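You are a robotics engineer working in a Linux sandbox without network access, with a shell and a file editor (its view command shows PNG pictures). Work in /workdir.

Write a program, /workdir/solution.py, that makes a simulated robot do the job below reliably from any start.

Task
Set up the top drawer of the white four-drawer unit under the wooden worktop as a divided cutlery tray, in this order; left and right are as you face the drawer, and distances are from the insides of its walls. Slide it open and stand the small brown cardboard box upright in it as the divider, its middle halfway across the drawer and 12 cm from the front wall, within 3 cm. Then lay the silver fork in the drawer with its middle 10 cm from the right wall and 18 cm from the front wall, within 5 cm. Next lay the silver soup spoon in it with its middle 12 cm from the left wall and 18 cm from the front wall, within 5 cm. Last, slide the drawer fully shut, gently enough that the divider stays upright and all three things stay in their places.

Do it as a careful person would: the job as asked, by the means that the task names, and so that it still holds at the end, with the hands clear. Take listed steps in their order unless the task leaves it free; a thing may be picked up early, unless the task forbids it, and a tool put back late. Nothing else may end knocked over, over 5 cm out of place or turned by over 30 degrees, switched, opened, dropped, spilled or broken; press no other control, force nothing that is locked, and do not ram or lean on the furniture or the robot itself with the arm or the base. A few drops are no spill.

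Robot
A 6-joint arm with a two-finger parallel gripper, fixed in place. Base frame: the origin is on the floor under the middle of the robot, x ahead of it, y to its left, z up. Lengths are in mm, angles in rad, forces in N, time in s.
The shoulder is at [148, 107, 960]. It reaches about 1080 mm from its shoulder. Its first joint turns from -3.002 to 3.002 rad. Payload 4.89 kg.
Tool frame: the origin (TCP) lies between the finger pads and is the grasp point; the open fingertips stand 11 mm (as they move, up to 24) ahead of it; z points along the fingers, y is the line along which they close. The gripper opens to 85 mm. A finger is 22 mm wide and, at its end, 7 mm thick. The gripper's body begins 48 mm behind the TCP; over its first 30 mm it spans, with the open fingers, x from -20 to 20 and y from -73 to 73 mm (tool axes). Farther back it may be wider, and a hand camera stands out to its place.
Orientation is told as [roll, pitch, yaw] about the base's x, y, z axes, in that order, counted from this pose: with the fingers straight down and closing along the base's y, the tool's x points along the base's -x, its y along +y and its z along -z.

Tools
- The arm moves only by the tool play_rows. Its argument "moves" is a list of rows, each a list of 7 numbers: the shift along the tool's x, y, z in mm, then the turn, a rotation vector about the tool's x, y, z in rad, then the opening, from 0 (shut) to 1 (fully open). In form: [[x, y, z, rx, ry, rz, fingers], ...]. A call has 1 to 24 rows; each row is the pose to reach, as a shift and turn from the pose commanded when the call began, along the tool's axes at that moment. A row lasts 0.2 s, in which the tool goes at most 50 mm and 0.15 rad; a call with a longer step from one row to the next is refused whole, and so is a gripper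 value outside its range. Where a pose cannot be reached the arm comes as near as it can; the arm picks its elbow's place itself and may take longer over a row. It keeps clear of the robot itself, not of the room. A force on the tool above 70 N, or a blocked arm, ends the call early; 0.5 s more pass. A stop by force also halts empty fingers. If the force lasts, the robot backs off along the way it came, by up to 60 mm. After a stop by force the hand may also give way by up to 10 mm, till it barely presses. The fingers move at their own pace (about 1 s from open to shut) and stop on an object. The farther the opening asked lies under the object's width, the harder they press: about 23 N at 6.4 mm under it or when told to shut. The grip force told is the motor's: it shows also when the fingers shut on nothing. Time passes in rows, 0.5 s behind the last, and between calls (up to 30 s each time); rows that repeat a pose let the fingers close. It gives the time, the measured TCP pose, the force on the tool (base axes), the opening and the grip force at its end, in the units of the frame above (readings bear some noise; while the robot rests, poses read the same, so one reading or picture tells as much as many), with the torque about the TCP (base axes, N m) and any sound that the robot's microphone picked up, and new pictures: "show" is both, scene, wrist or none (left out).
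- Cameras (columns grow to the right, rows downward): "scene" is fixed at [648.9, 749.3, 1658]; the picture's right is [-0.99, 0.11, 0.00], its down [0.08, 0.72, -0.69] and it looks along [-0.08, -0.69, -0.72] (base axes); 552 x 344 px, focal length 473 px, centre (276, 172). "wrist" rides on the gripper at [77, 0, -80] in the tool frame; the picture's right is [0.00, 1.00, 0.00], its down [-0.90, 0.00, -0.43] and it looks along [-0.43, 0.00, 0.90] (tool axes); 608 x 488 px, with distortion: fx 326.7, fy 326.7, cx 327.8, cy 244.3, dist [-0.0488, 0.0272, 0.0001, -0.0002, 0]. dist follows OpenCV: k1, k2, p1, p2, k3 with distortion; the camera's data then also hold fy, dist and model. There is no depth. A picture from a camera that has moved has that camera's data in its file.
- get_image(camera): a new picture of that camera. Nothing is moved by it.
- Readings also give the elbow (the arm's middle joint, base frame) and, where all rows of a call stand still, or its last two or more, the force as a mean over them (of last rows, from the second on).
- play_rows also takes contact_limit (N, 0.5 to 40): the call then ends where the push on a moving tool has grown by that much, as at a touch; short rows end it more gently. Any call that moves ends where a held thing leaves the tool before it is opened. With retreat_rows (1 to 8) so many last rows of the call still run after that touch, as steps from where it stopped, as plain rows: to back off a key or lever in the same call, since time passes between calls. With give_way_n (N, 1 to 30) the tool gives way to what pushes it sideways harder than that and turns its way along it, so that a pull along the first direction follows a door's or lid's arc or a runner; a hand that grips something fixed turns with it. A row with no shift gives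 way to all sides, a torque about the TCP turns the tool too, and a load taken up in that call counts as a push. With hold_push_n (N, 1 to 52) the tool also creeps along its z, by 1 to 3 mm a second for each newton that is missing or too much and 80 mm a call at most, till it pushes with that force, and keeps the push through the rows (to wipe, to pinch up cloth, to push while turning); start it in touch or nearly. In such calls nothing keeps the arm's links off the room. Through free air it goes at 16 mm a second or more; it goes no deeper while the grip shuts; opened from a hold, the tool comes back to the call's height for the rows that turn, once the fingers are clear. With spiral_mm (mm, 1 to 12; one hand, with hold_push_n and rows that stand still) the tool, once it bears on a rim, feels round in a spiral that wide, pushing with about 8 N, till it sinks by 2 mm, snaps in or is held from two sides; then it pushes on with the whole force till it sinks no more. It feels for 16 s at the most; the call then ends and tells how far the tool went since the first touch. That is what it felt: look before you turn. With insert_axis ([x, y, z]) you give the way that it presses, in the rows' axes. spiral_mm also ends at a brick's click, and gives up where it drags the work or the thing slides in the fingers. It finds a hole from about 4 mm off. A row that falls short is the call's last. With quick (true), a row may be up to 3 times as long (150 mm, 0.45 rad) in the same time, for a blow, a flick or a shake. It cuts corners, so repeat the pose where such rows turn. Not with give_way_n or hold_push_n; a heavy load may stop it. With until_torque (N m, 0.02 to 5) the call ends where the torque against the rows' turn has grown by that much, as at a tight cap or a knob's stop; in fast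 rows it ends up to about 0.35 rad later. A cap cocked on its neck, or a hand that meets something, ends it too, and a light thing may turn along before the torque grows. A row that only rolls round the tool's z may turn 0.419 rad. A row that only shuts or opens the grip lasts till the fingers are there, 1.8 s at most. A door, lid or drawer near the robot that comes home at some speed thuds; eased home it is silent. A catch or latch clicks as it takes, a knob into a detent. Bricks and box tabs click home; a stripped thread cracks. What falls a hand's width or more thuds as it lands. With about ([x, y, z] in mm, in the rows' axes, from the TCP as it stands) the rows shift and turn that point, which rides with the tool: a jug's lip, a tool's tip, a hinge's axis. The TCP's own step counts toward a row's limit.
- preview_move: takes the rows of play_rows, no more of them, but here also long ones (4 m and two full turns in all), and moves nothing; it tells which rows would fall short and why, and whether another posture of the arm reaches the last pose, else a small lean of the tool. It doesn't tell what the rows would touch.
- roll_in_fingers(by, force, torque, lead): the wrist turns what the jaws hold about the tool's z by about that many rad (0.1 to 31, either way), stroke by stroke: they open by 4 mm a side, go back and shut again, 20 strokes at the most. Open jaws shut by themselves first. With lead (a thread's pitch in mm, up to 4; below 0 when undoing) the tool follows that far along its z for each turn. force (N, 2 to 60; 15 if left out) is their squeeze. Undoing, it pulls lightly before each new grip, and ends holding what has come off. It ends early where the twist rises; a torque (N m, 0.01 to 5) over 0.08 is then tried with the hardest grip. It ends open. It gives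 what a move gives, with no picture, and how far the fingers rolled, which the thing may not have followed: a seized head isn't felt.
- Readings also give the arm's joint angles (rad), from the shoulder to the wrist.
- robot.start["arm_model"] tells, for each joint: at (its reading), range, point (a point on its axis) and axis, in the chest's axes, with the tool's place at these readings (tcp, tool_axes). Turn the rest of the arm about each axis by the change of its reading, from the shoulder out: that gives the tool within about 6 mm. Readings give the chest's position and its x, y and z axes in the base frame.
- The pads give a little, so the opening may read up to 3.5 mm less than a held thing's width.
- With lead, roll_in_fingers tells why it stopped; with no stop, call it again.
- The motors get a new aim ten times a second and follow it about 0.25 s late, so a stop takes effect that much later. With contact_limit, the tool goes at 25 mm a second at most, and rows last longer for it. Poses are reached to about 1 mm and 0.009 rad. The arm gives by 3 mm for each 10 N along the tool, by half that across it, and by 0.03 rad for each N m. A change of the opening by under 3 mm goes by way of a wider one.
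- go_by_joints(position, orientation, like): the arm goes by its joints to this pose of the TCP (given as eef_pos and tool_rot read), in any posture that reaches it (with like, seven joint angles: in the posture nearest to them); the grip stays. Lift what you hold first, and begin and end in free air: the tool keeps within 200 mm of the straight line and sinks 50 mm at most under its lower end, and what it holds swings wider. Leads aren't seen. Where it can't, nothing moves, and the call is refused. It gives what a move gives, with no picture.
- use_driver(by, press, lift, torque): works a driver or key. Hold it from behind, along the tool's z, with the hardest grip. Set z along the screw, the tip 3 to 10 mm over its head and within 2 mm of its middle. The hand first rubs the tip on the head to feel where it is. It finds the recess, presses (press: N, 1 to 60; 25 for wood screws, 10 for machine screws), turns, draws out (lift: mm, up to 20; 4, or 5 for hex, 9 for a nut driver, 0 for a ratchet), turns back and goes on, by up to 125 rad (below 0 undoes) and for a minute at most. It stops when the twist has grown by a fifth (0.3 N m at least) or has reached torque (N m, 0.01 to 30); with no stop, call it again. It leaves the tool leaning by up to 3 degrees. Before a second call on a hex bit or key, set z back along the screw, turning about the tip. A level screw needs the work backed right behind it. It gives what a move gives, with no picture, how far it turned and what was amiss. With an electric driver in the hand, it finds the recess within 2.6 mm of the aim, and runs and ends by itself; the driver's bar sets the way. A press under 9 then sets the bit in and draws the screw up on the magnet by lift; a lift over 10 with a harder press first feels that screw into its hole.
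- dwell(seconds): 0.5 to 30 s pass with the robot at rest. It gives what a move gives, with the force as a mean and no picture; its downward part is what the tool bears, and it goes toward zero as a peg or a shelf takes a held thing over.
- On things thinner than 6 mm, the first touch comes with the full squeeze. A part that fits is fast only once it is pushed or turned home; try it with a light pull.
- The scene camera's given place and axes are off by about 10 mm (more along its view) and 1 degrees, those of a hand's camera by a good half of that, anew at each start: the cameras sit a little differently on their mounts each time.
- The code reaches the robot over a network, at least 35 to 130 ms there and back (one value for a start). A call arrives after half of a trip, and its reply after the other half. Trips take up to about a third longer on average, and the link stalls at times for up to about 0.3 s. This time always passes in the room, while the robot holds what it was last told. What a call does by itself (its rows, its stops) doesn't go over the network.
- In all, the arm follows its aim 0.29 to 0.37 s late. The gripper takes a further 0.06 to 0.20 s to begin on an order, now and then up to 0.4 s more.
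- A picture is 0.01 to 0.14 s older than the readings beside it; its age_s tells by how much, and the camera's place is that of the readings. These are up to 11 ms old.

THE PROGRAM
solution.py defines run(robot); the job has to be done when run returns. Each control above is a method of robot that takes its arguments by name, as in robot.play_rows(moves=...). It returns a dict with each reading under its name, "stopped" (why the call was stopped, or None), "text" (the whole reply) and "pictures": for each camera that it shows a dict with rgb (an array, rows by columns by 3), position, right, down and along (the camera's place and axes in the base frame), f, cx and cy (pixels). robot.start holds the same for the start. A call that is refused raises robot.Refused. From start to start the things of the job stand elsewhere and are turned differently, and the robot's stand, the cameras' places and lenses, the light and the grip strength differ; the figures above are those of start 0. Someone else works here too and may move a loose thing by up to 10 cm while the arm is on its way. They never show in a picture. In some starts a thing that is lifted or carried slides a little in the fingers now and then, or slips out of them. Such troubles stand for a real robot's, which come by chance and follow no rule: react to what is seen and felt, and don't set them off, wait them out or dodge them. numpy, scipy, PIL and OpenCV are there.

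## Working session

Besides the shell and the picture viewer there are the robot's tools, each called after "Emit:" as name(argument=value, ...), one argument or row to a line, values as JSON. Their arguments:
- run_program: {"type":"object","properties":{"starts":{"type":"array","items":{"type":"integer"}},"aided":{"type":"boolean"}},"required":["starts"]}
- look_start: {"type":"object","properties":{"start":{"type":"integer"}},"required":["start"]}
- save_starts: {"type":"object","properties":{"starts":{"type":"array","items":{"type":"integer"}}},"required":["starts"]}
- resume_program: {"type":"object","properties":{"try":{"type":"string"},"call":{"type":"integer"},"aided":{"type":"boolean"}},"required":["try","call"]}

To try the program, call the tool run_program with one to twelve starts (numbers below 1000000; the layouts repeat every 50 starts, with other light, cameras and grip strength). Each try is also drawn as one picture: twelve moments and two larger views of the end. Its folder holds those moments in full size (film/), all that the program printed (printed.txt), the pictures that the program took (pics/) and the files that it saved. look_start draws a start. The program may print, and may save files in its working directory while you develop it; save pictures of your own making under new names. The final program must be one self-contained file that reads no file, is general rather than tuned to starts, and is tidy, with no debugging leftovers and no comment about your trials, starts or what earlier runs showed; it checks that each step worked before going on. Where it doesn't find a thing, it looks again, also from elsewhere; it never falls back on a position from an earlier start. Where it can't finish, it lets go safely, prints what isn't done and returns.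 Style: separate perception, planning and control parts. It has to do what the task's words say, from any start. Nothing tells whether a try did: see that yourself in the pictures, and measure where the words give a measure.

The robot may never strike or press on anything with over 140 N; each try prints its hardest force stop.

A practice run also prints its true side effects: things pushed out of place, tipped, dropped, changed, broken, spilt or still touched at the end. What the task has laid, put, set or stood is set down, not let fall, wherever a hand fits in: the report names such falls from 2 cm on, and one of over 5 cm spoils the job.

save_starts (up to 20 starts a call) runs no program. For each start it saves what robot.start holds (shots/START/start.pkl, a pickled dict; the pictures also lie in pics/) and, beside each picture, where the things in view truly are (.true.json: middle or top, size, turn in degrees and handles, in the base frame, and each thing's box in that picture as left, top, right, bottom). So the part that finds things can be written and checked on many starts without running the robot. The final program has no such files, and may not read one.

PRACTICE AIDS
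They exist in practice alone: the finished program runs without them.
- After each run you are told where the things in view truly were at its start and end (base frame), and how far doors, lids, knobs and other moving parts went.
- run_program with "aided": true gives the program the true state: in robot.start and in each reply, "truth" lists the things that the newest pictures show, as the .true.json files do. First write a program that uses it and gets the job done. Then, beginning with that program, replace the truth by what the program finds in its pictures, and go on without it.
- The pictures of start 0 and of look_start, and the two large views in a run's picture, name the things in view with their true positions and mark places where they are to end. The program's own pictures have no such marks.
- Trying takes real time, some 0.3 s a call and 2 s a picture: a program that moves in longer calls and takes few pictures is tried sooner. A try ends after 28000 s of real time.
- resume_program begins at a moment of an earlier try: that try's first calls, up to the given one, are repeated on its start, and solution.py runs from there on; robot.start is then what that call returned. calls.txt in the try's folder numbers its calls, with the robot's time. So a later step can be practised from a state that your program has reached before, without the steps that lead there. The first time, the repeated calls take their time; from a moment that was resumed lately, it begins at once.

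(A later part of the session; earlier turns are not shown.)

```bash
cd /workdir; cat src/e_plan.py src/f_hand.py
```

```text
# ----------------------------------------------------------------------------------------------------------------
# Planning: models of the arm and the kitchen
# ----------------------------------------------------------------------------------------------------------------

class Arm:
    """The arm's kinematics and rough shape in a frame. Joint angles and poses come in batches."""

    def __init__(self, start, frame):
        model = start["arm_model"]
        chest, origin = frame.axes.T @ np.transpose(start["chest axes"]), frame.local(start["chest position"])
        used = length(model["axis"]) > 0.5
        self.rest = np.array(model["at"])[used]
        self.lowest, self.highest = (np.array(model["range"])[used] + [0.15, -0.15]).T
        self.points = np.array(model["point"])[used] @ chest.T + origin
        self.axes = unit(np.array(model["axis"])[used] @ chest.T)
        self.tcp, self.tool = chest @ model["tcp"] + origin, chest @ np.transpose(model["tool_axes"])
        self.shoulder = self.points[0]
        self.stand = [Block(origin + chest @ [30, -40, -560], np.array([280, 350, 800]), chest),
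                      Block(origin + chest @ [-85, -160, 300], np.array([140, 140, 1000]), chest),
                      Block(self.shoulder - 20 * UP, np.array([280, 280, 280]), chest)]

    def forward(self, joints):
        """The tool's position and orientation, and the joints' points and axes."""
        rot, shift, points, axes = np.tile(np.eye(3), (len(joints), 1, 1)), 0, [], []
        for point, axis, angles in zip(self.points, self.axes, (joints - self.rest).T):
            points.append(rot @ point + shift)
            axes.append(rot @ axis)
            rot = rot @ about(axis, angles)
            shift = points[-1] - rot @ point
        return rot @ self.tcp + shift, rot @ self.tool, np.stack(points, 1), np.stack(axes, 1)

    def solve(self, pos, rot):
        """Joint angles with the elbow up that give these poses, and which poses are reached."""
        joints = np.tile([0, 0.3, 1.3, 1.6, np.pi / 2, 0], (len(pos), 1))
        joints[:, 0] = wrap(self.rest[0] + bearing(pos - self.shoulder) - bearing(self.tcp - self.shoulder))
        joints[:, 5] = turn_vector(inverse(self.forward(joints)[1]) @ rot)[:, 2]
        for _ in range(18):
            pos_now, rot_now, points, axes = self.forward(joints)
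            error = np.c_[(pos - pos_now) / 300, turn_vector(rot @ inverse(rot_now))]
            effect = np.concatenate([np.cross(axes, pos_now[:, None] - points) / 300, axes], 2)
            step = np.linalg.solve(effect @ inverse(effect) + 1e-3 * np.eye(6), effect @ error[..., None])[..., 0]
            joints += step / np.maximum(1, np.abs(step).max(1, keepdims=True) / 0.5)
            joints[:, :5] = np.clip(joints[:, :5], self.lowest[:5], self.highest[:5])
        joints[:, 5] = wrap(joints[:, 5])
        return joints, (length(error) < 2e-3) & (np.abs(joints[:, 5]) < self.highest[5])

    def comfortable(self, joints):
        """The joint angles kept within their ranges, with neither elbow nor wrist straight or folded."""
        joints = np.clip(joints, self.lowest, self.highest)
        joints[:, [2, 4]] = np.clip(joints[:, [2, 4]], 0.5, np.pi - 0.6)
        return joints

    def balls(self, joints, opening, load=()):
        """Centres and radii of balls that cover the arm and the hand, and a load of balls in the tool's frame."""
        pos, rot, points, _ = self.forward(joints)
        hand = [(0, 0, -78, 42), (0, 0, -120, 48), (0, 0, -180, 50), (0, 0, -242, 62), (-48, 0, -112, 22),
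                (77, 12, -88, 16), (77, -12, -88, 16), (58, 0, -112, 24), *load]
        half, tip = np.full(len(joints), opening / 2), finger_reach(opening)
        for side in (1, -1):
            hand += [(6, side * (half + 4), tip - 5, 5), (-6, side * (half + 4), tip - 5, 5),
                     (0, side * (half + 12), tip - 30, 13), (0, side * (half + 16), -42, 17),
                     (0, side * (half / 4 + 46), -68, 18)]
        hand = np.stack([np.stack(np.broadcast_arrays(half, *ball)[1:], -1) for ball in hand], 1)
        elbow, wrist = points[:, 2], points[:, 3]
        arm = np.stack([elbow + (wrist - elbow) * share for share in (0, 0.3, 0.55, 0.8, 1)] + [points[:, 4]], 1)
        return (np.concatenate([pos[:, None] + hand[..., :3] @ inverse(rot), arm], 1),
                np.r_[hand[0, :, 3], 80, 55, 55, 60, 80, 80])


@dataclass
class Kitchen:
    """What is known of the kitchen: how far the drawer is pulled out, and where the things were last seen."""
    pulled: float = 0.0
    things: dict = field(default_factory=dict)
    surveyed: bool = False

    def furniture(self):
        inner, outer, front = INNER_WIDTH / 2, PANEL_WIDTH / 2, PANEL_X - PANEL_THICKNESS / 2
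        out, run, wall = self.pulled, (-1500, WORKTOP_END_Y), inner + WALL_THICKNESS
        spans = {
            "worktop": [(WORKTOP_EDGE_X - 3, 650), run, (WORKTOP_Z - WORKTOP_THICKNESS, WORKTOP_Z)],
            "cupboards": [(front, 650), run, (0, WORKTOP_Z)],
            "other handles": [(-10, front), run, (0, FLOOR_Z - 20)],
            "back of the worktop": [(520, 650), run, (0, 1400)],
            "kettle's corner": [(KETTLE_X, 650), (KETTLE_Y, WORKTOP_END_Y), (0, 1150)],
            "side table": [(-350, 650), (WORKTOP_END_Y + 70, 1500), (0, WORKTOP_Z)],
            "things on the side table": [(200, 650), (WORKTOP_END_Y + 70, 1500), (0, 1200)],
            "handle": [(-6 - out, 6 - out), (-HANDLE_LENGTH / 2, HANDLE_LENGTH / 2), (HANDLE_Z - 6, HANDLE_Z + 6)],
            "front panel": [(front - out, front + PANEL_THICKNESS - out), (-outer, outer), (720, PANEL_TOP_Z)],
            "front wall": [(front - out, FRONT_WALL_X + 3 - out), (-wall, wall), (FLOOR_Z, RIM_Z)],
            "left wall": [(front - out, front), (inner - 3, wall), (FLOOR_Z, RIM_Z)],
            "right wall": [(front - out, front), (-wall, 3 - inner), (FLOOR_Z, RIM_Z)],
            "drawer floor": [(front - out, front), (-wall, wall), (720, FLOOR_Z)]}
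        return [Block.spanning(*span) for span in spans.values()]

    def obstacles(self, margin=0.0, without=None):
        loose = [block for kind, thing in self.things.items() if kind is not without for block in thing.blocks(margin)]
        if not self.surveyed:
            loose.append(Block.spanning((WORKTOP_EDGE_X, 650), (-1500, 400), (WORKTOP_Z, WORKTOP_Z + max(BOX.size))))
        return self.furniture() + loose

    def slide_to(self, pulled):
        """Note that the drawer has slid, with what is in it."""
        for thing in self.things.values():
            if thing.level < PANEL_TOP_Z:
                thing.centre = thing.centre + (self.pulled - pulled) * X
        self.pulled = pulled

    def goal(self, kind):
        """The thing as it is to end, lengthwise from front to back."""
        return Thing(kind, np.array([FRONT_WALL_X + kind.from_front - self.pulled, kind.to_left,
                                     FLOOR_Z + kind.size[2] / 2]), np.eye(3))

    def in_place(self, thing):
        """Whether a thing is the right way up and well within its tolerance."""
        miss = length(thing.centre - self.goal(thing.kind).centre)
        return thing.axes[2, 2] > 0.9 and miss < 0.6 * thing.kind.tolerance


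# ----------------------------------------------------------------------------------------------------------------
# Planning: moves
# ----------------------------------------------------------------------------------------------------------------

@dataclass
class Grip:
    """One pose of the tool at a thing, or a batch of them."""
    pos: np.ndarray
    rot: np.ndarray
    width: np.ndarray         # of the thing between the fingers
    opening: np.ndarray       # of the fingers, as they come and go
    way: np.ndarray           # the hand's step for each mm of height, as it comes and goes
    held_centre: np.ndarray   # the thing's pose in the tool's frame, once the fingers are shut
    held_axes: np.ndarray
    cost: np.ndarray

    def __getitem__(self, index):
        return Grip(*(part[index] for part in vars(self).values()))

    def above(self, height):
        return self.pos + self.way * height

    def moved_to(self, thing):
        """The same grip when the held thing has been lowered into another pose."""
        rot = thing.axes @ inverse(self.held_axes)
        return replace(self, pos=thing.centre - apply(rot, self.held_centre), rot=rot, way=0 * self.way + UP,
                       opening=np.minimum(self.width + 24, FULL_OPENING))

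    def load(self, kind):
        """Balls in the tool's frame that cover the held thing."""
        room = np.maximum(np.array(kind.size) / 2 - 12, 0)
        inside = np.unique(choices(np.linspace(-1, 1, 5), (-1, 1), (-1, 1)).T * room, axis=0)
        return [(*(self.held_centre + self.held_axes @ point), 14) for point in inside]


def fingertip_depth(rot, opening):
    """How far the lowest corner of a fingertip lies under the TCP."""
    slope = np.abs(rot[..., 2, :])
    return slope[..., 0] * FINGER_WIDTH / 2 + slope[..., 1] * (opening / 2 + FINGER_THICKNESS) \
        + slope[..., 2] * finger_reach(opening)


def way_out(rot):
    """The step for each mm of height of a hand that rises and draws back along its fingers."""
    way = UP - rot[..., 2]
    return way / way[..., 2:]


def possible_grips(thing):
    """Ways to take hold of a thing, the plainest first.

    The hand may be pitched about the line along which it closes. It may also be skewed or rolled against the
    thing, which then turns into line as the fingers shut.
    """
    along, width, is_box = thing.lengthwise, thing.width, thing.kind is BOX
    shift, pitch, skew, roll, side, margin, depth = choices(
        (0, 16, -16), both_ways(10, 20, 30, 38, 44, 49), both_ways(15) if is_box else both_ways(12, 24, 36, 48, 60),
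        both_ways(10, 20, 30) if is_box else [0], (0, np.pi), (17, 8), (26, 17) if is_box else [0])
    in_line = about(UP, thing.bearing + side) @ FINGERS_DOWN @ about(Y, pitch)
    mismatch = about(UP, skew) @ about(along, roll)
    pivot, rot = flat(thing.centre) + np.outer(shift, along) + thing.level * UP, mismatch @ in_line
    if is_box:
        pivot[:, 2] += np.maximum(thing.height - depth, fingertip_depth(rot, width) + 3)
        reach = np.zeros_like(pivot)
    else:
        pad = np.outer(np.sin(2 * pitch), -X) * FINGER_WIDTH / 2 + finger_reach(0) * UP
        reach = flat(apply(in_line, pad)) - np.outer(fingertip_depth(in_line, 0), UP)
    opening = (width + 2 * margin + FINGER_WIDTH * np.abs(np.sin(skew)) + 40 * np.abs(np.sin(roll))) / np.cos(skew)
    cost = np.degrees(np.abs(pitch) + 1.5 * np.abs(skew) + 1.3 * np.abs(roll)) + np.abs(shift) - 3 * margin - depth
    return Grip(pivot - apply(mismatch, reach), rot, np.full(len(rot), width), np.minimum(opening, FULL_OPENING),
                way_out(rot), apply(inverse(in_line), thing.centre - pivot + reach), inverse(in_line) @ thing.axes,
                cost)[np.argsort(cost)]


class Planner:
    """Chooses poses that the arm reaches without touching anything."""

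    def __init__(self, arm, kitchen):
        self.arm, self.kitchen, self.failed_grips, self.dice = arm, kitchen, [], np.random.default_rng(0)

    def clearances(self, joints, opening, blocks, load=()):
        """For each set of joint angles, how far each of the arm's balls is from each obstacle."""
        centres, radii = self.arm.balls(joints, opening, load)
        return np.concatenate([block.distance(centres) - radii for block in blocks + self.arm.stand], axis=1)

    def possible(self, pos, rot, opening, blocks, clearance=-0.5):
        joints, reached = self.arm.solve(pos, rot)
        return reached & (self.clearances(joints, opening, blocks).min(1) > clearance)

    def approachable(self, grips, heights, blocks):
        """Which of the grips can be come to through these heights above them."""
        good = grips.rot[:, 2, 2] < -np.cos(STEEPEST_LEAN)
        for height in heights:
            if good.any():
                some = grips[good]
                good[good] = self.possible(some.above(height), some.rot, some.opening, blocks)
        return good

    def detours(self, ends):
        """Joint angles to pass on the way between two: none, then over the top, then ever wider at random."""
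        yield []
        pos, rot = self.arm.forward(ends)[:2]
        for rise, back in sorted(product((0, 20, 45, 90, 130, 180, 260), (0, 50, 120, -50)), key=np.linalg.norm)[1:]:
            vias, reached = self.arm.solve(pos + rise * UP - back * unit(flat(pos - self.arm.shoulder)), rot)
            yield vias[reached]
        for spread in np.linspace(0.1, 0.6, 1500):
            vias = ends[0] + np.outer(np.sort(self.dice.random(2)), ends[1] - ends[0])
            yield self.arm.comfortable(vias + self.dice.normal(0, spread, 6) * [1, 1, 1, 1, 0.3, 0.3])

    def route(self, joints, pos, rot, opening, load=()):
        """Poses that lead from these joint angles to a pose, round the obstacles where need be."""
        goal, reached = self.arm.solve(pos[None], rot[None])
        if not reached[0]:
            raise Trouble("a pose is out of reach")
        ends, blocks = np.r_[[joints], goal], self.kitchen.obstacles()
        needed = np.minimum(self.clearances(ends, opening, blocks, load).min(0), 24) - 4
        for vias in self.detours(ends):
            corners = [joints, *vias, goal[0]]
            path = np.concatenate([np.linspace(a, b, 2 + int(np.abs(b - a).max() / 0.01))
                                   for a, b in zip(corners, corners[1:])])
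            if all((self.clearances(poses, opening, blocks, load) > needed).all() for poses in (path[::15], path)):
                return list(zip(*self.arm.forward(path)[:2]))[1:-1] + [(pos, rot)]
        raise Trouble("there is no free way for the arm")

    def viewpoint(self, joints, target, distance, direction, roll=None):
        """A pose from which the hand camera sees the target, as nearly as may be in this direction."""
        slant, azimuth, spin, scale = choices(np.radians(np.arange(1, 80, 12)), *[np.arange(12) * np.pi / 6] * 2,
                                              (1, 0.8))
        camera = about(UP, azimuth) @ about(Y, -slant) @ FINGERS_DOWN @ about(UP, spin)
        rot = camera @ about(Y, CAMERA_TILT)
        pos = target - camera[..., 2] * distance * scale[:, None] - rot @ CAMERA_PLACE
        options, reached = self.arm.solve(pos, rot)
        cost = np.arccos(np.clip(camera[..., 2] @ unit(direction), -1, 1)) + (1 - scale) \
            + 0.06 * length(options - joints) + 0.15 * np.abs(options[:, 4] - np.pi / 2)
        if roll is not None:
            cost += 0.3 * np.abs(options[:, 5] - roll)
        cost[~reached | (self.clearances(options, FULL_OPENING, self.kitchen.obstacles()).min(1) < 50)] = np.inf
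        if np.isinf(cost.min()):
            raise Trouble("there is no place to look from")
        return pos[cost.argmin()], rot[cost.argmin()]

    def longest_pull(self):
        """How far the drawer can come out and stay clear of the robot's stand."""
        front = grid((Y, -PANEL_WIDTH / 2, PANEL_WIDTH / 2 + 1), (UP, 720, PANEL_TOP_Z), 19.0)
        pulls = np.arange(FULL_PULL, WORKING_PULL, -10)
        return next((pulled for pulled in pulls
                     if min(block.distance(front - pulled * X).min() for block in self.arm.stand) > 20), WORKING_PULL)

    def drawer_stroke(self, goal):
        """The grip, on the handle or else on the front panel's edge, that slides the drawer farthest towards a goal.

        Gives the tool's pose, the width that it holds, and the pull that it gets to. Where the handle can't be drawn
        all the way, it is left as soon as the panel's edge is out from under the worktop.
        """
        lean, swivel, side, across = choices(np.radians([70, 62, 80, 0]), both_ways(15, 30), (1, -1), (0, 1, -1))
        on_handle = lean > 0
        rot = about(Y, -lean) @ about(UP, side * np.pi / 2) @ FINGERS_DOWN @ about(Y, swivel)
        shut = np.where(on_handle[:, None], HANDLE_Z * UP + np.outer(across, 30 * Y),
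                        [PANEL_X, 0, PANEL_TOP_Z - 4] + np.outer(across, 70 * Y))
        width = np.where(on_handle, HANDLE_THICKNESS, PANEL_THICKNESS)
        pulls = np.linspace(self.kitchen.pulled, goal, 13)
        going, farthest = np.ones(len(rot), bool), np.zeros(len(rot), int)
        for step, pulled in enumerate(pulls):
            blocks, pos = Kitchen(pulled).furniture(), shut - pulled * X
            going &= self.possible(pos, rot, width + DRAWER_PLAY, blocks, 3)
            free = going & self.possible(pos - DRAWER_APPROACH * rot[..., 2], rot, width + DRAWER_PLAY, blocks, 3)
            going &= free | (step > 0)
            farthest[free] = step
        best = np.argmax(farthest + on_handle - np.abs(swivel) - 0.2 * np.abs(across))
        if farthest[best] == 0:
            raise Trouble("the drawer is out of reach")
        pulled = pulls[farthest[best]]
        if on_handle[best] and pulls[0] + 20 < HANDOVER_PULL < pulled < goal:
            pulled = HANDOVER_PULL
        return shut[best] - pulls[0] * X, rot[best], width[best], pulled

    def transfer(self, joints, thing, goals):
        """The plainest way to take a thing and set it down as one of the goals: (pick, place, goal), or None."""
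        grips, plans = possible_grips(thing), []
        for failed in self.failed_grips:
            grips = grips[(length(grips.pos - failed.pos) > 25) | (length(grips.rot - failed.rot).max(1) > 0.15)]
        for first in range(0, len(grips.pos), 200):
            picks = grips[first:first + 200]
            picks = picks[self.approachable(picks, (0, HOVER / 2, HOVER), self.kitchen.obstacles(4))]
            for rank, goal in enumerate(goals):
                blocks, top = self.kitchen.obstacles(4, without=thing.kind) + goal.blocks(), CARRY_Z - goal.level
                good = picks[self.approachable(picks.moved_to(goal), (0, top, top / 3, top * 2 / 3), blocks)]
                if len(good.pos):
                    taking, leaving = (self.arm.solve(grip.pos, grip.rot)[0] for grip in (good, good.moved_to(goal)))
                    cost = good.cost + 8 * length(leaving - taking) + 2 * length(taking - joints) + rank
                    plans.append((cost.min(), good[cost.argmin()], goal))
            if plans:
                _, pick, goal = min(plans, key=lambda plan: plan[0])
                return pick, pick.moved_to(goal), goal
        return None

    def effort(self, thing):
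        """How hard a thing is to get at: far from the arm, crosswise to it, or on its end with its top turned away."""
        out = flat(thing.centre - self.arm.shoulder)
        facing = unit(out) @ thing.lengthwise
        return length(out) + 100 * (facing if thing.on_end else -abs(facing))

    def free_places(self, kind, poses):
        """Free places on the worktop for a thing in one of these rest poses, the handiest first."""
        others = [block for other in self.kitchen.things.values() if other.kind is not kind for block in other.blocks()]
        places = []
        for pose, x, y, angle in product(poses, range(80, 200, 25), range(-280, 160, 40), np.arange(12) * np.pi / 6):
            place = Thing(kind, np.array([x, y, WORKTOP_Z + np.abs(pose[2]) @ kind.size / 2]), about(UP, angle) @ pose)
            line = place.centre + np.outer(np.linspace(-0.5, 0.5, 9), place.lengthwise) * kind.size[0]
            if line[:, 0].min() > WORKTOP_EDGE_X + 45 and line[:, 1].min() > SINK_Y + 45 \
                    and all(block.distance(line).min() > 45 + place.width / 2 for block in others):
                places.append(place)
        return sorted((place for place in places if self.effort(place) > 350), key=self.effort)

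    def stages(self, thing):
        """Lists of poses to bring a thing into, from its place in the drawer to mere steps on the way there.

        A box that lies flat or upside down is first set on its end, and from there upright.
        """
        kind, goal, pose = thing.kind, self.kitchen.goal(thing.kind), about(UP, -thing.bearing) @ thing.axes
        yield [goal, replace(goal, axes=about(UP, np.pi))]
        if thing.on_end:
            yield self.free_places(kind, [np.eye(3)])[:16]
        elif pose[2, 2] < 0.5:
            yield self.free_places(kind, about(Y, [np.pi / 2, -np.pi / 2]))[:32]
        yield [place for place in self.free_places(kind, [pose])
               if thing.level < PANEL_TOP_Z or self.effort(place) < self.effort(thing) - 20][:16]

    def next_move(self, joints, thing):
        """How to bring a thing to its place, or else a step nearer to that: (pick, place, goal), or None."""
        return next(filter(None, (self.transfer(joints, thing, goals) for goals in self.stages(thing))), None)

    def carrying_poses(self, pos, pick, place, goal):
        """Poses by which a lifted thing gets over its goal, with the worktop or the drawer always under it."""
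        end = place.above(CARRY_Z - goal.level)
        crossing = np.interp(WORKTOP_EDGE_X, [end[0], pos[0]], [end[1], pos[1]])
        via = pos + (np.clip(pos[1], -130, 130) - pos[1]) * Y
        detour = end[0] < WORKTOP_EDGE_X < pos[0] and abs(crossing) > 150 \
            and self.possible(via[None], pick.rot[None], 0.0, self.kitchen.obstacles())[0]
        return [(via, pick.rot)] * bool(detour) + [(end, place.rot)]


# ----------------------------------------------------------------------------------------------------------------
# Control: the hand
# ----------------------------------------------------------------------------------------------------------------

class Hand:
    """Moves the tool, works the fingers and takes pictures. Poses are given in its frame."""

    def __init__(self, robot):
        self.robot, self.reading, self.frame = robot, robot.start, Frame()
        self.opening = FULL_OPENING

    def pose_in(self, frame):
        rot = Rotation.from_euler("xyz", self.reading["tool_rot"]).as_matrix() @ FINGERS_DOWN
        return frame.local(self.reading["eef_pos"]), frame.axes.T @ rot

    @property
    def pos(self):
        return self.pose_in(self.frame)[0]

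    @property
    def rot(self):
        return self.pose_in(self.frame)[1]

    @property
    def joints(self):
        return np.array(self.reading["joint angles"])[length(self.robot.start["arm_model"]["axis"]) > 0.5]

    @property
    def width(self):
        return self.reading["grip_width"]

    def picture(self, camera):
        return self.robot.get_image(camera=camera)["pictures"][camera]

    def shot(self):
        return Shot(self.picture("wrist"), *self.pose_in(Frame()), self.width)

    def play(self, poses, **options):
        """Go through the poses, a row for each. Tells why the robot stopped early, if it did."""
        for first in range(0, len(poses), 24):
            start, axes = self.pos, self.rot
            rows = [np.r_[(pos - start) @ axes, turn_vector(axes.T @ rot), self.opening / FULL_OPENING].tolist()
                    for pos, rot in poses[first:first + 24]]
            try:
                self.reading = self.robot.play_rows(moves=rows, **options)
            except self.robot.Refused as refusal:
                raise Trouble(f"a move was refused ({refusal})") from None
            if self.reading["stopped"]:
                return self.reading["stopped"]
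        return None

    def follow(self, path, step=35.0):
        """Go along a path of closely set poses, by about so many mm a row, and check that its end is reached."""
        places, axes = (np.array(part) for part in zip((self.pos, self.rot), *path))
        turns = length(turn_vector(inverse(axes[:-1]) @ axes[1:]))
        way = np.cumsum(np.maximum(length(np.diff(places, axis=0)) / step, turns / 0.11))
        marks = np.searchsorted(way, np.linspace(0, way[-1], int(way[-1]) + 2)[1:-1])
        stopped = self.play([path[mark] for mark in marks] + path[-1:])
        if stopped:
            raise Trouble(f"a move was cut short ({stopped})")
        if length(self.pos - places[-1]) > 10 or length(turn_vector(self.rot.T @ axes[-1])) > 0.06:
            raise Trouble("the arm fell short of a pose")

    def straight(self, pos, rot=None, count=200):
        start, axes = self.pos, self.rot
        swing = np.zeros(3) if rot is None else turn_vector(axes.T @ rot)
        return [(start + (pos - start) * share, axes @ turn(swing * share)) for share in np.arange(1, count + 1) / count]

    def line(self, pos, rot=None, step=25.0):
        self.follow(self.straight(pos, rot), step)

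    def feel(self, pos, rot=None, force=3.0, step=5.0):
        """Go slowly towards a pose, till something is touched. Tells whether something was."""
        count = int(length(pos - self.pos) / step) + 1
        return self.play(self.straight(pos, rot, count), contact_limit=force) is not None

    def grip(self, opening):
        self.opening = float(opening)
        self.play([(self.pos, self.rot)])
```

```bash
cd /workdir; cat src/d_things.py; cat dev/hook.py dev/lib.py dev/v6.py dev/t7.py dev/sum.py
```

```text
# ----------------------------------------------------------------------------------------------------------------
# Perception: things
# ----------------------------------------------------------------------------------------------------------------

# What a patch may look like: brown card, a white label, steel or lettering, the bare surface.
BROWN, LABEL, MOTTLED, BARE = np.eye(4)

# The white parts of the box's faces: the face's normal, the look, and the extent along the box's axes.
BOX_PRINT = [(-Y, LABEL, (-22, 22), (-12, 12), (17, 33)), (-Y, MOTTLED, (-29, 29), (-12, 12), (0, 14)),
             (-Y, MOTTLED, (-17, 17), (-12, 12), (-26, 0)), (UP, MOTTLED, (-15, 15), (-4, 11), (0, 36)),
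             (Y, LABEL, (-37, 37), (-12, 12), (-36, 29)), (X, LABEL, (0, 44), (-12, 12), (-36, 29)),
             (-X, LABEL, (-44, 0), (-12, 12), (-36, 29))]

# How light the box's front and back are, in cells of 6 mm, row by row from the top.
BROAD_FACES = {-1: "0006666666000 0019888889100 0018888888100 0022222222200 0277777777720 0155555555510 "
                   "0000222220000 0004411144000 0002433342000 0000366630000 0000003333333",
               1: "0001333331000 5777777777775 6777777777776 6888888888886 6777777777776 6888899999996 "
                  "6999999999996 6999777779996 6999444449996 6999444449996 5888888888885"}

# The cutlery from the end of its handle to its tip: place along it, half its width, height over the surface.
PROFILES = {FORK: [(-97, 6, 1), (-40, 6, 6), (10, 4.3, 10), (40, 13, 6), (62, 12.5, 2), (97, 11, 19)],
            SPOON: [(-88, 6.5, 1), (-45, 6.5, 4), (22, 3.5, 18), (40, 4, 12), (47, 17, 13), (57, 23, 14),
                    (72, 23, 14), (82, 17, 14), (89, 5, 14)]}


class Model:
    """How a thing looks, in its own axes: small patches, and pieces of outline between two faces."""

    def __init__(self, patches, outline, outline_width):
        self.places, self.normals, self.looks, self.areas = (np.float32(part) for part in zip(*patches))
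        self.pieces, self.faces = np.split(np.swapaxes(outline, 0, 1), 2)
        self.outline_width = outline_width


def box_model():
    half, sides, patches, outline = np.array(BOX.size) / 2 - 1, [*np.eye(3), *-np.eye(3)], [], []
    for normal in sides:
        counts = np.where(normal, 1, np.ceil(half / 3.7)).astype(int)
        cell = np.where(normal, 1, 2 * half / counts)
        for index in np.ndindex(*counts):
            place = normal * half + (np.add(index, 0.5) - counts / 2) * cell
            looks = [look for face, look, *extent in BOX_PRINT
                     if face @ normal > 0 and Block.spanning(*extent).distance(place) == 0]
            patches.append((place, normal, (looks or [BROWN])[0], cell.prod()))
    for first, second in combinations(sides, 2):
        if first @ second == 0:
            along = np.cross(first, second) * (half - 2)
            marks = (first + second) * half + np.linspace(-along, along, int(length(along) / 4) + 2)
            outline += [(start, end, first, second) for start, end in zip(marks, marks[1:])]
    return Model(patches, outline, 18)


def cutlery_model(kind):
    """A piece of cutlery, with the bare surface round it."""
    along, widths, heights = np.transpose(PROFILES[kind])

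    def spot(x, side, beyond=0):
        return x, side * (np.interp(x, along, widths) + beyond), np.interp(x, along, heights) - kind.size[2] / 2

    patches, marks = [], np.linspace(along[0], along[-1], 22)
    for x in np.arange(along[0] - 10.5, along[-1] + 14, 7):
        width, look = 2 * spot(x, 1)[1], MOTTLED if along[0] < x < along[-1] else BARE
        count = int(np.ceil(width / 7))
        patches += [(spot(x, (2 * i + 1) / count - 1), UP, look, 7 * width / count) for i in range(count)]
        patches += [(spot(x, side, 6), UP, BARE, 49) for side in (1, -1)]
    round_it = [spot(x, 1) for x in marks] + [spot(x, -1) for x in marks[::-1]]
    return Model(patches, [(start, end, UP, UP * 0) for start, end in zip(round_it, round_it[1:] + round_it[:1])], 5)


MODELS = {BOX: box_model(), FORK: cutlery_model(FORK), SPOON: cutlery_model(SPOON)}


def rest_poses(kind):
    """The orientations in which a thing may lie, leaving aside turns about the vertical."""
    fallen = [about(axis, angle) for axis in (X, Y) for angle in (np.pi / 2, -np.pi / 2)]
    return [np.eye(3)] + fallen * (kind is BOX)


def ramp(values, low, high):
    return np.clip((values - low) / (high - low), 0, 1)


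def in_plain_sight(eye, points, pulled):
    """Which points, at the level of the worktop or the drawer's floor, lie on that surface and can be seen."""
    def crossing(height):
        share = (height - points[..., 2:]) / (eye[2] - points[..., 2:])
        return np.moveaxis(points + (eye - points) * share, -1, 0)[:2]

    x, y = points[..., 0], points[..., 1]
    if points[..., 2].min() > PANEL_TOP_Z:
        on_top = (x > WORKTOP_EDGE_X + 3) & (x < 500) & (y < WORKTOP_END_Y - 5) & ((x < SINK_X - 6) | (y > SINK_Y + 3))
        return on_top & ((x < KETTLE_X) | (y < KETTLE_Y)) & (eye[2] > WORKTOP_Z + 40)
    good = (x < 25) & (crossing(PANEL_TOP_Z)[0] > PANEL_X + PANEL_THICKNESS - pulled)
    for height in (WORKTOP_Z - WORKTOP_THICKNESS, min(WORKTOP_Z, eye[2])):
        good &= crossing(height)[0] < WORKTOP_EDGE_X - 3
    for (x, y), margin in ((x, y), 18), (crossing(RIM_Z), 3):
        good &= (x > FRONT_WALL_X + margin - pulled) & (np.abs(y) < INNER_WIDTH / 2 - margin)
    return good


def median_of(values, usable, size):
    """The median of the usable cells round each cell of a map, for values between -2 and 2."""
    either_way = np.indices(usable.shape).sum(0) % 2 * 255
    coded = np.where(usable, np.clip(values * 64 + 128, 0, 255).round(), either_way).astype(np.uint8)
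    return cv2.medianBlur(coded, size) / 64 - 2


def blur(chart, cells):
    return cv2.GaussianBlur(np.float32(chart), (0, 0), cells)


def look_up(chart, cells):
    return cv2.remap(chart, cells, None, cv2.INTER_LINEAR)


class Chart:
    """A map of a level surface as a view shows it: how well each cell suits each look, and its sharp edges."""
    STEP = 2.0

    def __init__(self, view, level, pulled):
        self.eye, self.level = view.position, level
        self.points = grid((X, -450, 620), (Y, -620, 400), self.STEP) + level * UP
        rgb, seen = view.sample(self.points)
        ground = seen & in_plain_sight(self.eye, self.points, pulled)
        colour = np.log(rgb + 10)
        red, green, blue = np.moveaxis(colour - (np.median(colour[ground], 0) if ground.any() else 0), -1, 0)
        light, warm, reddish = (red + green + blue) / 3, red - blue, red - green
        shade = light - median_of(light, ground, 41)
        if level > PANEL_TOP_Z:
            card = np.minimum(ramp(reddish, -0.02, 0.04), ramp(2 * reddish - light, 0.35, 0.6))
            odd = np.max([ramp(median_of(warm, ground, 61) - warm, 0.07, 0.22), ramp(-shade, 0.3, 0.6),
                          ramp(-light, 0.8, 1.1)], axis=0)
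            mottled = odd * (1 - card) * ramp(red + blue - 2 * green, -0.6, -0.35)
            label = 2 * mottled - 1
        else:
            card, odd = ramp(reddish, 0.06, 0.16), ramp(np.abs(shade), 0.07, 0.25)
            label, mottled = 0.2 - 1.2 * card, np.maximum(odd, card)
        bare = (1 - odd) * (1 - card)
        looks = np.stack([card - 0.6 * bare - 0.3 * odd * (1 - card), label, mottled - bare, 0.3 - mottled], -1)
        slopes = sum((down * 1j + right) ** 2 for down, right in map(np.gradient, (light, warm)))
        edges = slopes / (np.abs(slopes) + 1e-6) * ramp(np.sqrt(np.abs(slopes)), 0.03, 0.12)
        self.ground = np.float32(ground)
        self.looks = np.float32(looks) * self.ground[..., None]
        self.edges = blur(np.dstack([edges.real, edges.imag]) * ground[..., None], 0.6)

    def cells_of(self, points):
        """Where the rays through these points meet the map, and how much larger areas there look on it."""
        rays = np.float32(points) - np.float32(self.eye)
        scale = np.float32(self.level - self.eye[2]) / np.minimum(rays[..., 2:], -20)
        cells = (rays[..., 1::-1] * scale + np.float32(self.eye - self.points[0, 0])[1::-1]) / self.STEP
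        return cells, scale[..., 0] ** 2

    def sight_lines(self, centres, axes):
        sight = self.eye - centres
        return np.float32(apply(inverse(axes), sight / np.maximum(sight[:, 2:], 20)))

    def match_patches(self, model, centres, axes, looks):
        """For a model's patches in a batch of poses: their cells, how well these suit, and how much they count."""
        cells, growth = self.cells_of(np.float32(centres[:, None]) + model.places @ np.float32(inverse(axes)))
        facing = np.maximum(self.sight_lines(centres, axes) @ model.normals.T, 0)
        return cells, np.einsum("nmc,mc->nm", look_up(looks, cells), model.looks), model.areas * growth * facing

    def match_outline(self, model, centres, axes):
        """The same for the pieces of its outline."""
        starts, ends = (self.cells_of(centres[:, None] + places @ inverse(axes))[0] for places in model.pieces)
        middles, runs, sight = (starts + ends) / 2, (ends - starts) @ [1, 1j], self.sight_lines(centres, axes)
        across = look_up(self.edges, middles) @ [1, 1j] * np.exp(-2j * np.angle(runs))
        shown = (sight @ model.faces[0].T > 0) != (sight @ model.faces[1].T > 0)
        return middles, -across.real, np.abs(runs) * self.STEP * shown * model.outline_width

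    def matches(self, kind, centres, axes):
        model, centres, axes = MODELS[kind], np.array(centres), np.array(axes)
        return self.match_patches(model, centres, axes, self.looks), self.match_outline(model, centres, axes)

    def scores(self, kind, centres, axes):
        return sum((suits * counts).sum(1) for _, suits, counts in self.matches(kind, centres, axes))

    def score(self, thing):
        return self.scores(thing.kind, [thing.centre], [thing.axes])[0]

    def judge(self, thing):
        """How well a thing's patches and its outline agree with the map, and what share of it is in sight."""
        fits = []
        for cells, suits, counts in self.matches(thing.kind, [thing.centre], [thing.axes]):
            in_sight = (look_up(self.ground, cells) * counts).sum()
            fits.append((suits * counts).sum() / max(in_sight, 1))
        return *fits, in_sight / counts.sum()

    def polish(self, thing, steps=(4, 4, 4, 3, 3, 2, 2, 2, 1, 1, 1, 0.5)):
        """The pose near a thing's that agrees best with the map."""
        moves = np.r_[[np.zeros(3)], np.eye(3), -np.eye(3)]
        for step in steps:
            centres = thing.centre + (flat(moves) * step) @ about(UP, thing.bearing).T
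            axes = about(UP, moves[:, 2] * step / thing.kind.size[0] * 2) @ thing.axes
            best = self.scores(thing.kind, centres, axes).argmax()
            thing = Thing(thing.kind, centres[best], axes[best])
        return thing

    def candidates(self, kind):
        """The poses in which a thing agrees best with the map."""
        look, reach, skip, turns = (BROWN, 12, 3, 24) if kind is BOX else (MOTTLED, 1.5, 2, 60)
        promise = (blur(np.maximum(self.looks @ look, 0), reach) * blur(length(self.edges), reach))[::skip, ::skip]
        best_cells = np.argsort(-promise, axis=None)[:min(700, (promise > 0.003).sum())]
        spots, looks, found = self.points[::skip, ::skip].reshape(-1, 3)[best_cells], blur(self.looks, skip / 2), []
        for pose in rest_poses(kind) if len(spots) else []:
            centres = spots + (self.eye - spots) * (np.abs(pose[2]) @ kind.size / 2) / (self.eye[2] - self.level)
            options = about(UP, np.arange(turns) * 2 * np.pi / turns) @ pose
            scores = np.array([np.prod(self.match_patches(MODELS[kind], centres, axes[None], looks)[1:], 0).sum(1)
                               for axes in options])
            for _ in range(8):
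                option, spot = np.unravel_index(scores.argmax(), scores.shape)
                found.append(self.polish(Thing(kind, centres[spot], options[option])))
                alike = length(options - options[option]).max(1) < 0.4
                scores[np.ix_(alike, length(centres - centres[spot]) < 15)] = -np.inf
        return found

    def blank(self, thing):
        """Take a thing that has been found off the map."""
        for block in thing.blocks(3):
            hull = cv2.convexHull(self.cells_of(block.corners())[0].round().astype(np.int32))
            for layer in (self.ground, self.looks, self.edges):
                cv2.fillConvexPoly(layer, hull, 0)


def mistakable(thing, others, chart, known):
    """Whether a piece of cutlery might as well be the other one, for all that is seen and known."""
    def near(other):
        return length(other.centre - thing.centre) < 110

    rivals = [other for other in others if {thing.kind, other.kind} == {FORK, SPOON} and near(other)
              and near(known.get(other.kind, other)) and abs(np.sin(other.bearing - thing.bearing)) < 0.2
              and abs((other.centre - thing.centre) @ thing.axes[:, 1]) < 8]
    return any(chart.score(other) > 0.9 * chart.score(thing) for other in rivals)


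def find_things(view, kitchen, half_hidden=None):
    """The things that a view clearly shows on the worktop or in the drawer; of one kind, a part may do."""
    found = {}
    for level in (WORKTOP_Z, FLOOR_Z):
        chart = Chart(view, level, kitchen.pulled)
        options = [thing for kind in KINDS for thing in chart.candidates(kind)]
        options += [chart.polish(thing) for thing in kitchen.things.values() if abs(thing.level - level) < 5]
        for thing in sorted(options, key=chart.score, reverse=True):
            patches, outline, in_sight = chart.judge(thing)
            if thing.kind not in found and outline > 0.46 and patches > (0.1 if thing.kind is BOX else 0.36):
                enough = 0.45 if thing.kind is half_hidden else 0.7
                if in_sight > enough and not mistakable(thing, options, chart, kitchen.things | found):
                    found[thing.kind] = thing
                if in_sight > 0.3:
                    chart.blank(thing)
    box = found.get(BOX) or kitchen.things.get(BOX)
    if box:
        box = which_way_up(view, box, kitchen.things.get(BOX) or replace(box, axes=about(UP, box.bearing)))
    if BOX in found or box and box.sure > kitchen.things[BOX].sure:
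        found[BOX] = box
    return found


def print_fit(view, box):
    """How well the broad face that a box turns to the camera agrees with its print; 0 if it isn't in good sight."""
    along, normal, upward = box.axes.T
    facing = unit(view.position - box.centre) @ normal
    side = 1 if facing > 0 else -1
    face = grid((-upward, -37.5, 38), (-side * along, -43.5, 44), 1.5) + side * normal * BOX.size[1] / 2
    rgb, seen = view.sample(box.centre + face)
    if abs(facing) < 0.4 or seen.mean() < 0.95:
        return 0.0
    light = np.log(rgb[..., 2] + 10)
    pattern = cv2.resize(np.float32([list(map(int, row)) for row in BROAD_FACES[side].split()]), None, fx=4, fy=4)
    return cv2.matchTemplate(light - blur(light, 9), pattern - blur(pattern, 9), cv2.TM_CCOEFF_NORMED).max()


def which_way_up(view, box, known):
    """A box whose place has been seen, turned the right way: as it was known to lie, or else as its print tells."""
    twins = box.twins()
    alike = min(twins, key=lambda twin: length(twin.axes - known.axes).max())
    if known.sure and length(alike.axes - known.axes).max() < 0.3 and length(alike.centre - known.centre) < 20:
        return alike
    fits = [print_fit(view, twin) for twin in twins]
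    second, best = np.argsort(fits)[-2:]
    return replace(twins[best], sure=True) if fits[best] > max(0.55, fits[second] + 0.15) else replace(box, sure=False)


def has_moved(view, thing, kitchen):
    """Whether a close view, which may show only part of a thing, shows that it isn't where it was."""
    chart = Chart(view, thing.level, kitchen.pulled)
    if chart.judge(thing)[2] < 0.4:
        return False
    slid = [replace(thing, centre=thing.centre + shift * thing.lengthwise) for shift in (0, -25, 25, -50, 50)]
    seen = max(map(chart.polish, slid), key=chart.score)
    return sum(chart.judge(seen)[:2]) < 0.55 or seen.gap_to(thing) > 11




# ---- development hook ----
import pickle as _pickle, time as _time, traceback as _tb
_job_run, _Job = run, Job
_S = dict(truth=None, job=None, frame=None, shots=[], log=[])
_NAMES = {'stock cube box': BOX, 'fork': FORK, 'soup spoon': SPOON}
def _log(*a):
    _S['log'].append(' '.join(map(str, a)))
def _r(v): return np.round(v, 1).tolist()
def _true_frame(ts):
    D = [t for t in ts if t['name'] == 'top drawer'][0]
    a = -unit(np.array(D['axis'], float))
    return Frame(np.array([*D['handles'][0][:2], 0.]) + a * D['now'], np.round(bearing(a) / (np.pi / 4)) * np.pi / 4)
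def _where():
    return '>'.join(f.name for f in _tb.extract_stack() if f.name in vars(_Job))
class _Spy:
    def __init__(self, robot):
        self.robot, self.start, self.Refused, self.n = robot, robot.start, robot.Refused, 0
    def play_rows(self, **k):
        self.n += 1
        f = _S['job'].hand.frame; h = _S['job'].hand
        if MODE == 'drop' and 'carry' in _where() and _S['kind'] in _S['drops'] and h.pos[0] > 0:
            xs = [(h.pos + h.rot @ m[:3])[0] for m in k['moves']]
            at = [i for i, x in enumerate(xs) if x < _S['drops'][_S['kind']]]
            if at:
                mv = [list(m) for m in k['moves']][:at[0] + 4]
                for m in mv[at[0]:]: m[6] = (h.width + 14) / 85
                _log('  DROP', _S['kind'].name, round(_S['drops'].pop(_S['kind'])))
                self.robot.play_rows(moves=mv); h.reading = self.robot.play_rows(moves=[[0.] * 7])
                raise Trouble('dropped')
        r = self.robot.play_rows(**k)
        extra = [l for l in r['text'].split('\n') if not l.startswith(('time', 'eef', 'tool_rot', 'force:', 'moment', 'grip_w', 'finger_f', 'joint', 'elbow', 'chest', 'pictures', 'mean f', 'stopped'))]
        _log(self.n, r['time'], _where(), len(k['moves']), k.get('contact_limit', ''), 'pos', _r(f.local(r['eef_pos'])), 'F', _r(np.array(r['force']) @ f.axes), 'w', r['grip_width'], 'ff', r['finger_force'], (r['stopped'] or '')[:110], extra or '')
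        return r
    def get_image(self, **k):
        self.n += 1
        r = self.robot.get_image(**k); h = _S['job'].hand; pic = dict(r['pictures'][k['camera']])
        _S['truth'] = r.get('truth'); _S.setdefault('by_id', {})[id(r['pictures'][k['camera']])] = r.get('truth')
        _S.setdefault('keep', []).append(r); _S.setdefault('index', {})[id(r['pictures'][k['camera']])] = len(_S['shots'])
        pic['png'] = cv2.imencode('.png', np.asarray(pic.pop('rgb'), np.uint8))[1]
        _S['shots'].append(dict(n=self.n, cam=k['camera'], pic=pic, pose=h.pose_in(Frame()), width=h.width, truth=r.get('truth'), where=_where(),
                                frame=(h.frame.origin, h.frame.angle), mount=_S['job'].mount, pulled=_S['job'].kitchen.pulled))
        _log(self.n, 'shot', len(_S['shots']) - 1, k['camera'], _where(), [(t['name'][:5], _r(h.frame.local(t['centre'])), round(np.degrees(wrap(np.radians(t['yaw']) - h.frame.angle))), t['tilt']) for t in r.get('truth') or [] if t['name'] in _NAMES])
        return r
class Job(_Job):
    def __init__(self, robot):
        super().__init__(robot); _S['job'] = self
    def use_frame(self, frame):
        super().use_frame(frame)
        if _S['frame'] is not None:
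            _log('FRAME error', _r(_S['frame'].local(frame.origin)), round(np.degrees(wrap(frame.angle - _S['frame'].angle)), 2), 'mount', _r(self.mount[:3]), np.round(np.degrees(self.mount[3:]), 2).tolist())
    def notice(self, shot, half_hidden=None):
        ts = _S['by_id'].get(id(shot.picture)); f = self.hand.frame
        seen = super().notice(shot, half_hidden)
        _log('  SEEN', [(k.name, _r(t.centre), round(np.degrees(bearing(t.axes[:, 0]))), round(t.height * (-1 if t.axes[2, 2] < -.5 else 1)), *['?'][t.sure:]) for k, t in seen.items()])
        for t in ts or []:
            e = seen.get(_NAMES.get(t['name']))
            if e:
                _log('  ERR', e.kind.name, _S['index'][id(shot.picture)], round(length(f.local(t['centre']) - e.centre)),
                     round(abs(np.degrees(wrap(np.radians(t['yaw']) - f.angle - bearing(e.axes[:, 0]), np.pi * (1 + (e.kind is not BOX)))))), t['tilt'], round(np.degrees(np.arccos(np.clip(e.axes[2, 2], -1, 1)))))
        return seen
    def take(self, t, pick, wary):
        y = pick.rot[:, 1]; _S['kind'] = t.kind
        _log('  PLAN', t.kind.name, f"lean{np.degrees(np.arccos(min(1,-pick.rot[2,2]))):.0f} roll{np.degrees(np.arcsin(abs(y[2]))):.0f} skew{np.degrees(np.arcsin(abs(unit(flat(y))@t.lengthwise))):.0f} w{pick.opening:.0f}", 'pick', _r(pick.pos), 'wary', wary)
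        return super().take(t, pick, wary)
    def set_down(self, place, goal):
        _log('  PLACE', _r(place.pos), 'goal', _r(goal.centre), round(np.degrees(goal.bearing)), round(goal.height))
        return super().set_down(place, goal)
_print = print
def print(*a):
    _log('  PRINT', *a)
    if 'another go' not in a[0]: _print(*a)
def run(robot):
    if robot.start.get('truth'):
        _S['frame'] = _true_frame(robot.start['truth'])
    t0 = _time.process_time()
    rs = np.random.RandomState(int(robot.start['pictures']['scene']['position'][0] * 100) % 100000)
    _S['drops'] = {k: rs.uniform(-50, 90) for k in KINDS}
    try:
        _job_run(_Spy(robot))
        if MODE == 'reopen':
            job = _S['job']; job.open_drawer(); job.find(KINDS)
    finally:
        _log('cpu', round(_time.process_time() - t0))
        open('log.txt', 'w').write('\n'.join(_S['log']) + '\n')
        _pickle.dump(_S['shots'], open('shots.pkl', 'wb'))
import sys,glob,pickle,time; sys.path.insert(0,'/workdir/dev')
exec(compile(''.join(open(f).read() for f in sorted(glob.glob('/workdir/src/[a-e]_*.py'))),'parts','exec'))
import truth
from mont import mont
NAMES={'stock cube box':BOX,'fork':FORK,'soup spoon':SPOON}
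def true_frame(s):
    d,T=truth.load(s%50); o,R=truth.frame(T); return Frame(o,bearing(R[:,0]))
def true_things(ts,f):
    return {NAMES[t['name']]:Thing(NAMES[t['name']],f.local(t['centre']),about(UP,np.radians(t['yaw'])-f.angle)) for t in ts if t['name'] in NAMES}
def load_run(name):
    s=int(name.split('start')[1]); out=pickle.load(open(f'/workdir/runs/{name}/shots.pkl','rb'))
    for r in out:
        r['pic']['rgb']=cv2.imdecode(r['pic'].pop('png'),1); r['shot']=Shot(r['pic'],*r['pose'],r['width']); r['run']=name; r['start']=s
        r['frame']=Frame(*r['frame'])
    return out
def bgr(rgb): return np.ascontiguousarray(np.clip(rgb,0,255).astype(np.uint8)[...,::-1])
import os
def all_shots(prefixes,where=None):
    for run in sorted(os.listdir('/workdir/runs')):
        if run[:3] in prefixes and os.path.exists(f'/workdir/runs/{run}/shots.pkl'):
            R=load_run(run); mount=R[-1]['mount']; f=true_frame(R[0]['start'])
            for k,r in enumerate(R):
                if r['cam']=='wrist' and (where is None or any(w in r['where'] for w in where)):
                    r['id']=f"{run[:3]}_{r['start']}:{k}"; r['mount']=mount; r['f']=f; r['view']=r['shot'].view(f,mount)
                    r['things']=true_things(r['truth'] or [],f); r['tilt']={NAMES[t['name']]:t['tilt'] for t in r['truth'] or [] if t['name'] in NAMES}
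                    yield r
from lib import *
ids=sys.argv[1].split(',')
S={r['id']:r for r in all_shots(tuple({i[:3] for i in ids}),None) if r['id'] in ids}
mont([bgr(S[i]['pic']['rgb']) for i in ids],3,'../view/a.png',1.0,ids)
from lib import *
import collections
S=[r for r in all_shots(('010','011'),['open_drawer>look_at','check_tray'])]
cnt=collections.Counter()
for r in S:
    cnt[r['run']]+=1; k=cnt[r['run']]; v=r['view']
    if r['pulled']==0:
        print(r['id'],'front',[(lambda d: None if d is None else int(d+dy))(find_drawer_front(r['shot'].view(r['f'].moved(dy*Y),r['mount']))) for dy in (0,-70,-40,40,70)])
    else:
        print(r['id'],'pull',round(r['pulled']),[(lambda d: None if d is None else round(d-r['pulled']))(measure_pull(v,r['pulled']+d)) for d in (0,-60,60)])
import sys,glob,re,ast,numpy as np
# summary of dev runs: sum.py 013
N={'stock':'box','fork':'fork','soup ':'spoon'}
for d in sorted(sum((glob.glob(f'/workdir/runs/{p}_start*') for p in sys.argv[1:]),[]),key=lambda d:(d.split('/')[-1][:3],int(d.split('start')[1]))):
    try: L=open(d+'/log.txt').read().split('\n')
    except OSError: print(d,'no log'); continue
    truth={}; last={}; bad=[]; fe=''; plans=[]; shots=0; worst=0; pull=0
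    for l in L:
        m=re.match(r'(\d+) shot (\d+) \w+ (\S+) (\[.*\])$',l)
        if m:
            shots+=1; n=m[2]; truth={N[t[0]]:t[1:] for t in ast.literal_eval(m[4])}
            if 'shut' not in m[3] or truth: last.update(truth)
        elif l.startswith('FRAME'): fe=l.split('error')[1].split('mount')[0].replace(' ','')
        elif l.startswith('  ERR'):
            _,name,n,e,a,tt,te=l.split(); e,a,tt,te=map(int,(e,a,tt,te))
            if e>9 or (a>8 and tt<30) or (abs(tt-te)>30 and name=='box'): bad.append(f'{name[0]}@{n}:{e}mm,{a}d,t{tt}/{te}')
            else: worst=max(worst,e)
        elif l.startswith('  DROP'): plans.append('D'+l.split()[2])
        elif 'shift_drawer>look' in l and 'shot ' not in l: plans.append('SHIFT')
        elif l.startswith('  PLAN'):
            w=l.split(); plans.append(w[1][0]+w[2][4:]+('r'+w[3][4:])*(w[3]!='roll0')+('s'+w[4][4:])*(w[4]!='skew0'))
        elif l.startswith('  PRINT') and 'set up' not in l: plans.append('!')
        elif '>stroke' in l and 'shut_drawer' not in l: pull=-float(l.split('pos [')[1].split(',')[0]); pull+=47.3*(float(l.split('pos [')[1].split(']')[0].split(',')[2])>830)
    G={'box':(187.5,0),'fork':(247.5,-123),'spoon':(247.5,103)}
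    end=' '.join(f"{k[0]}({last[k][0][0]+pull-G[k][0]:.0f},{last[k][0][1]-G[k][1]:.0f},{last[k][0][2]:.0f},t{last[k][2]})" for k in G if k in last)
    print(d.split('/')[-1].replace('start',''),fe,f'sh{shots}',L[-2].replace(' ',''),' '.join(plans),'|',end,f'| e{worst:.0f}',*bad)
```

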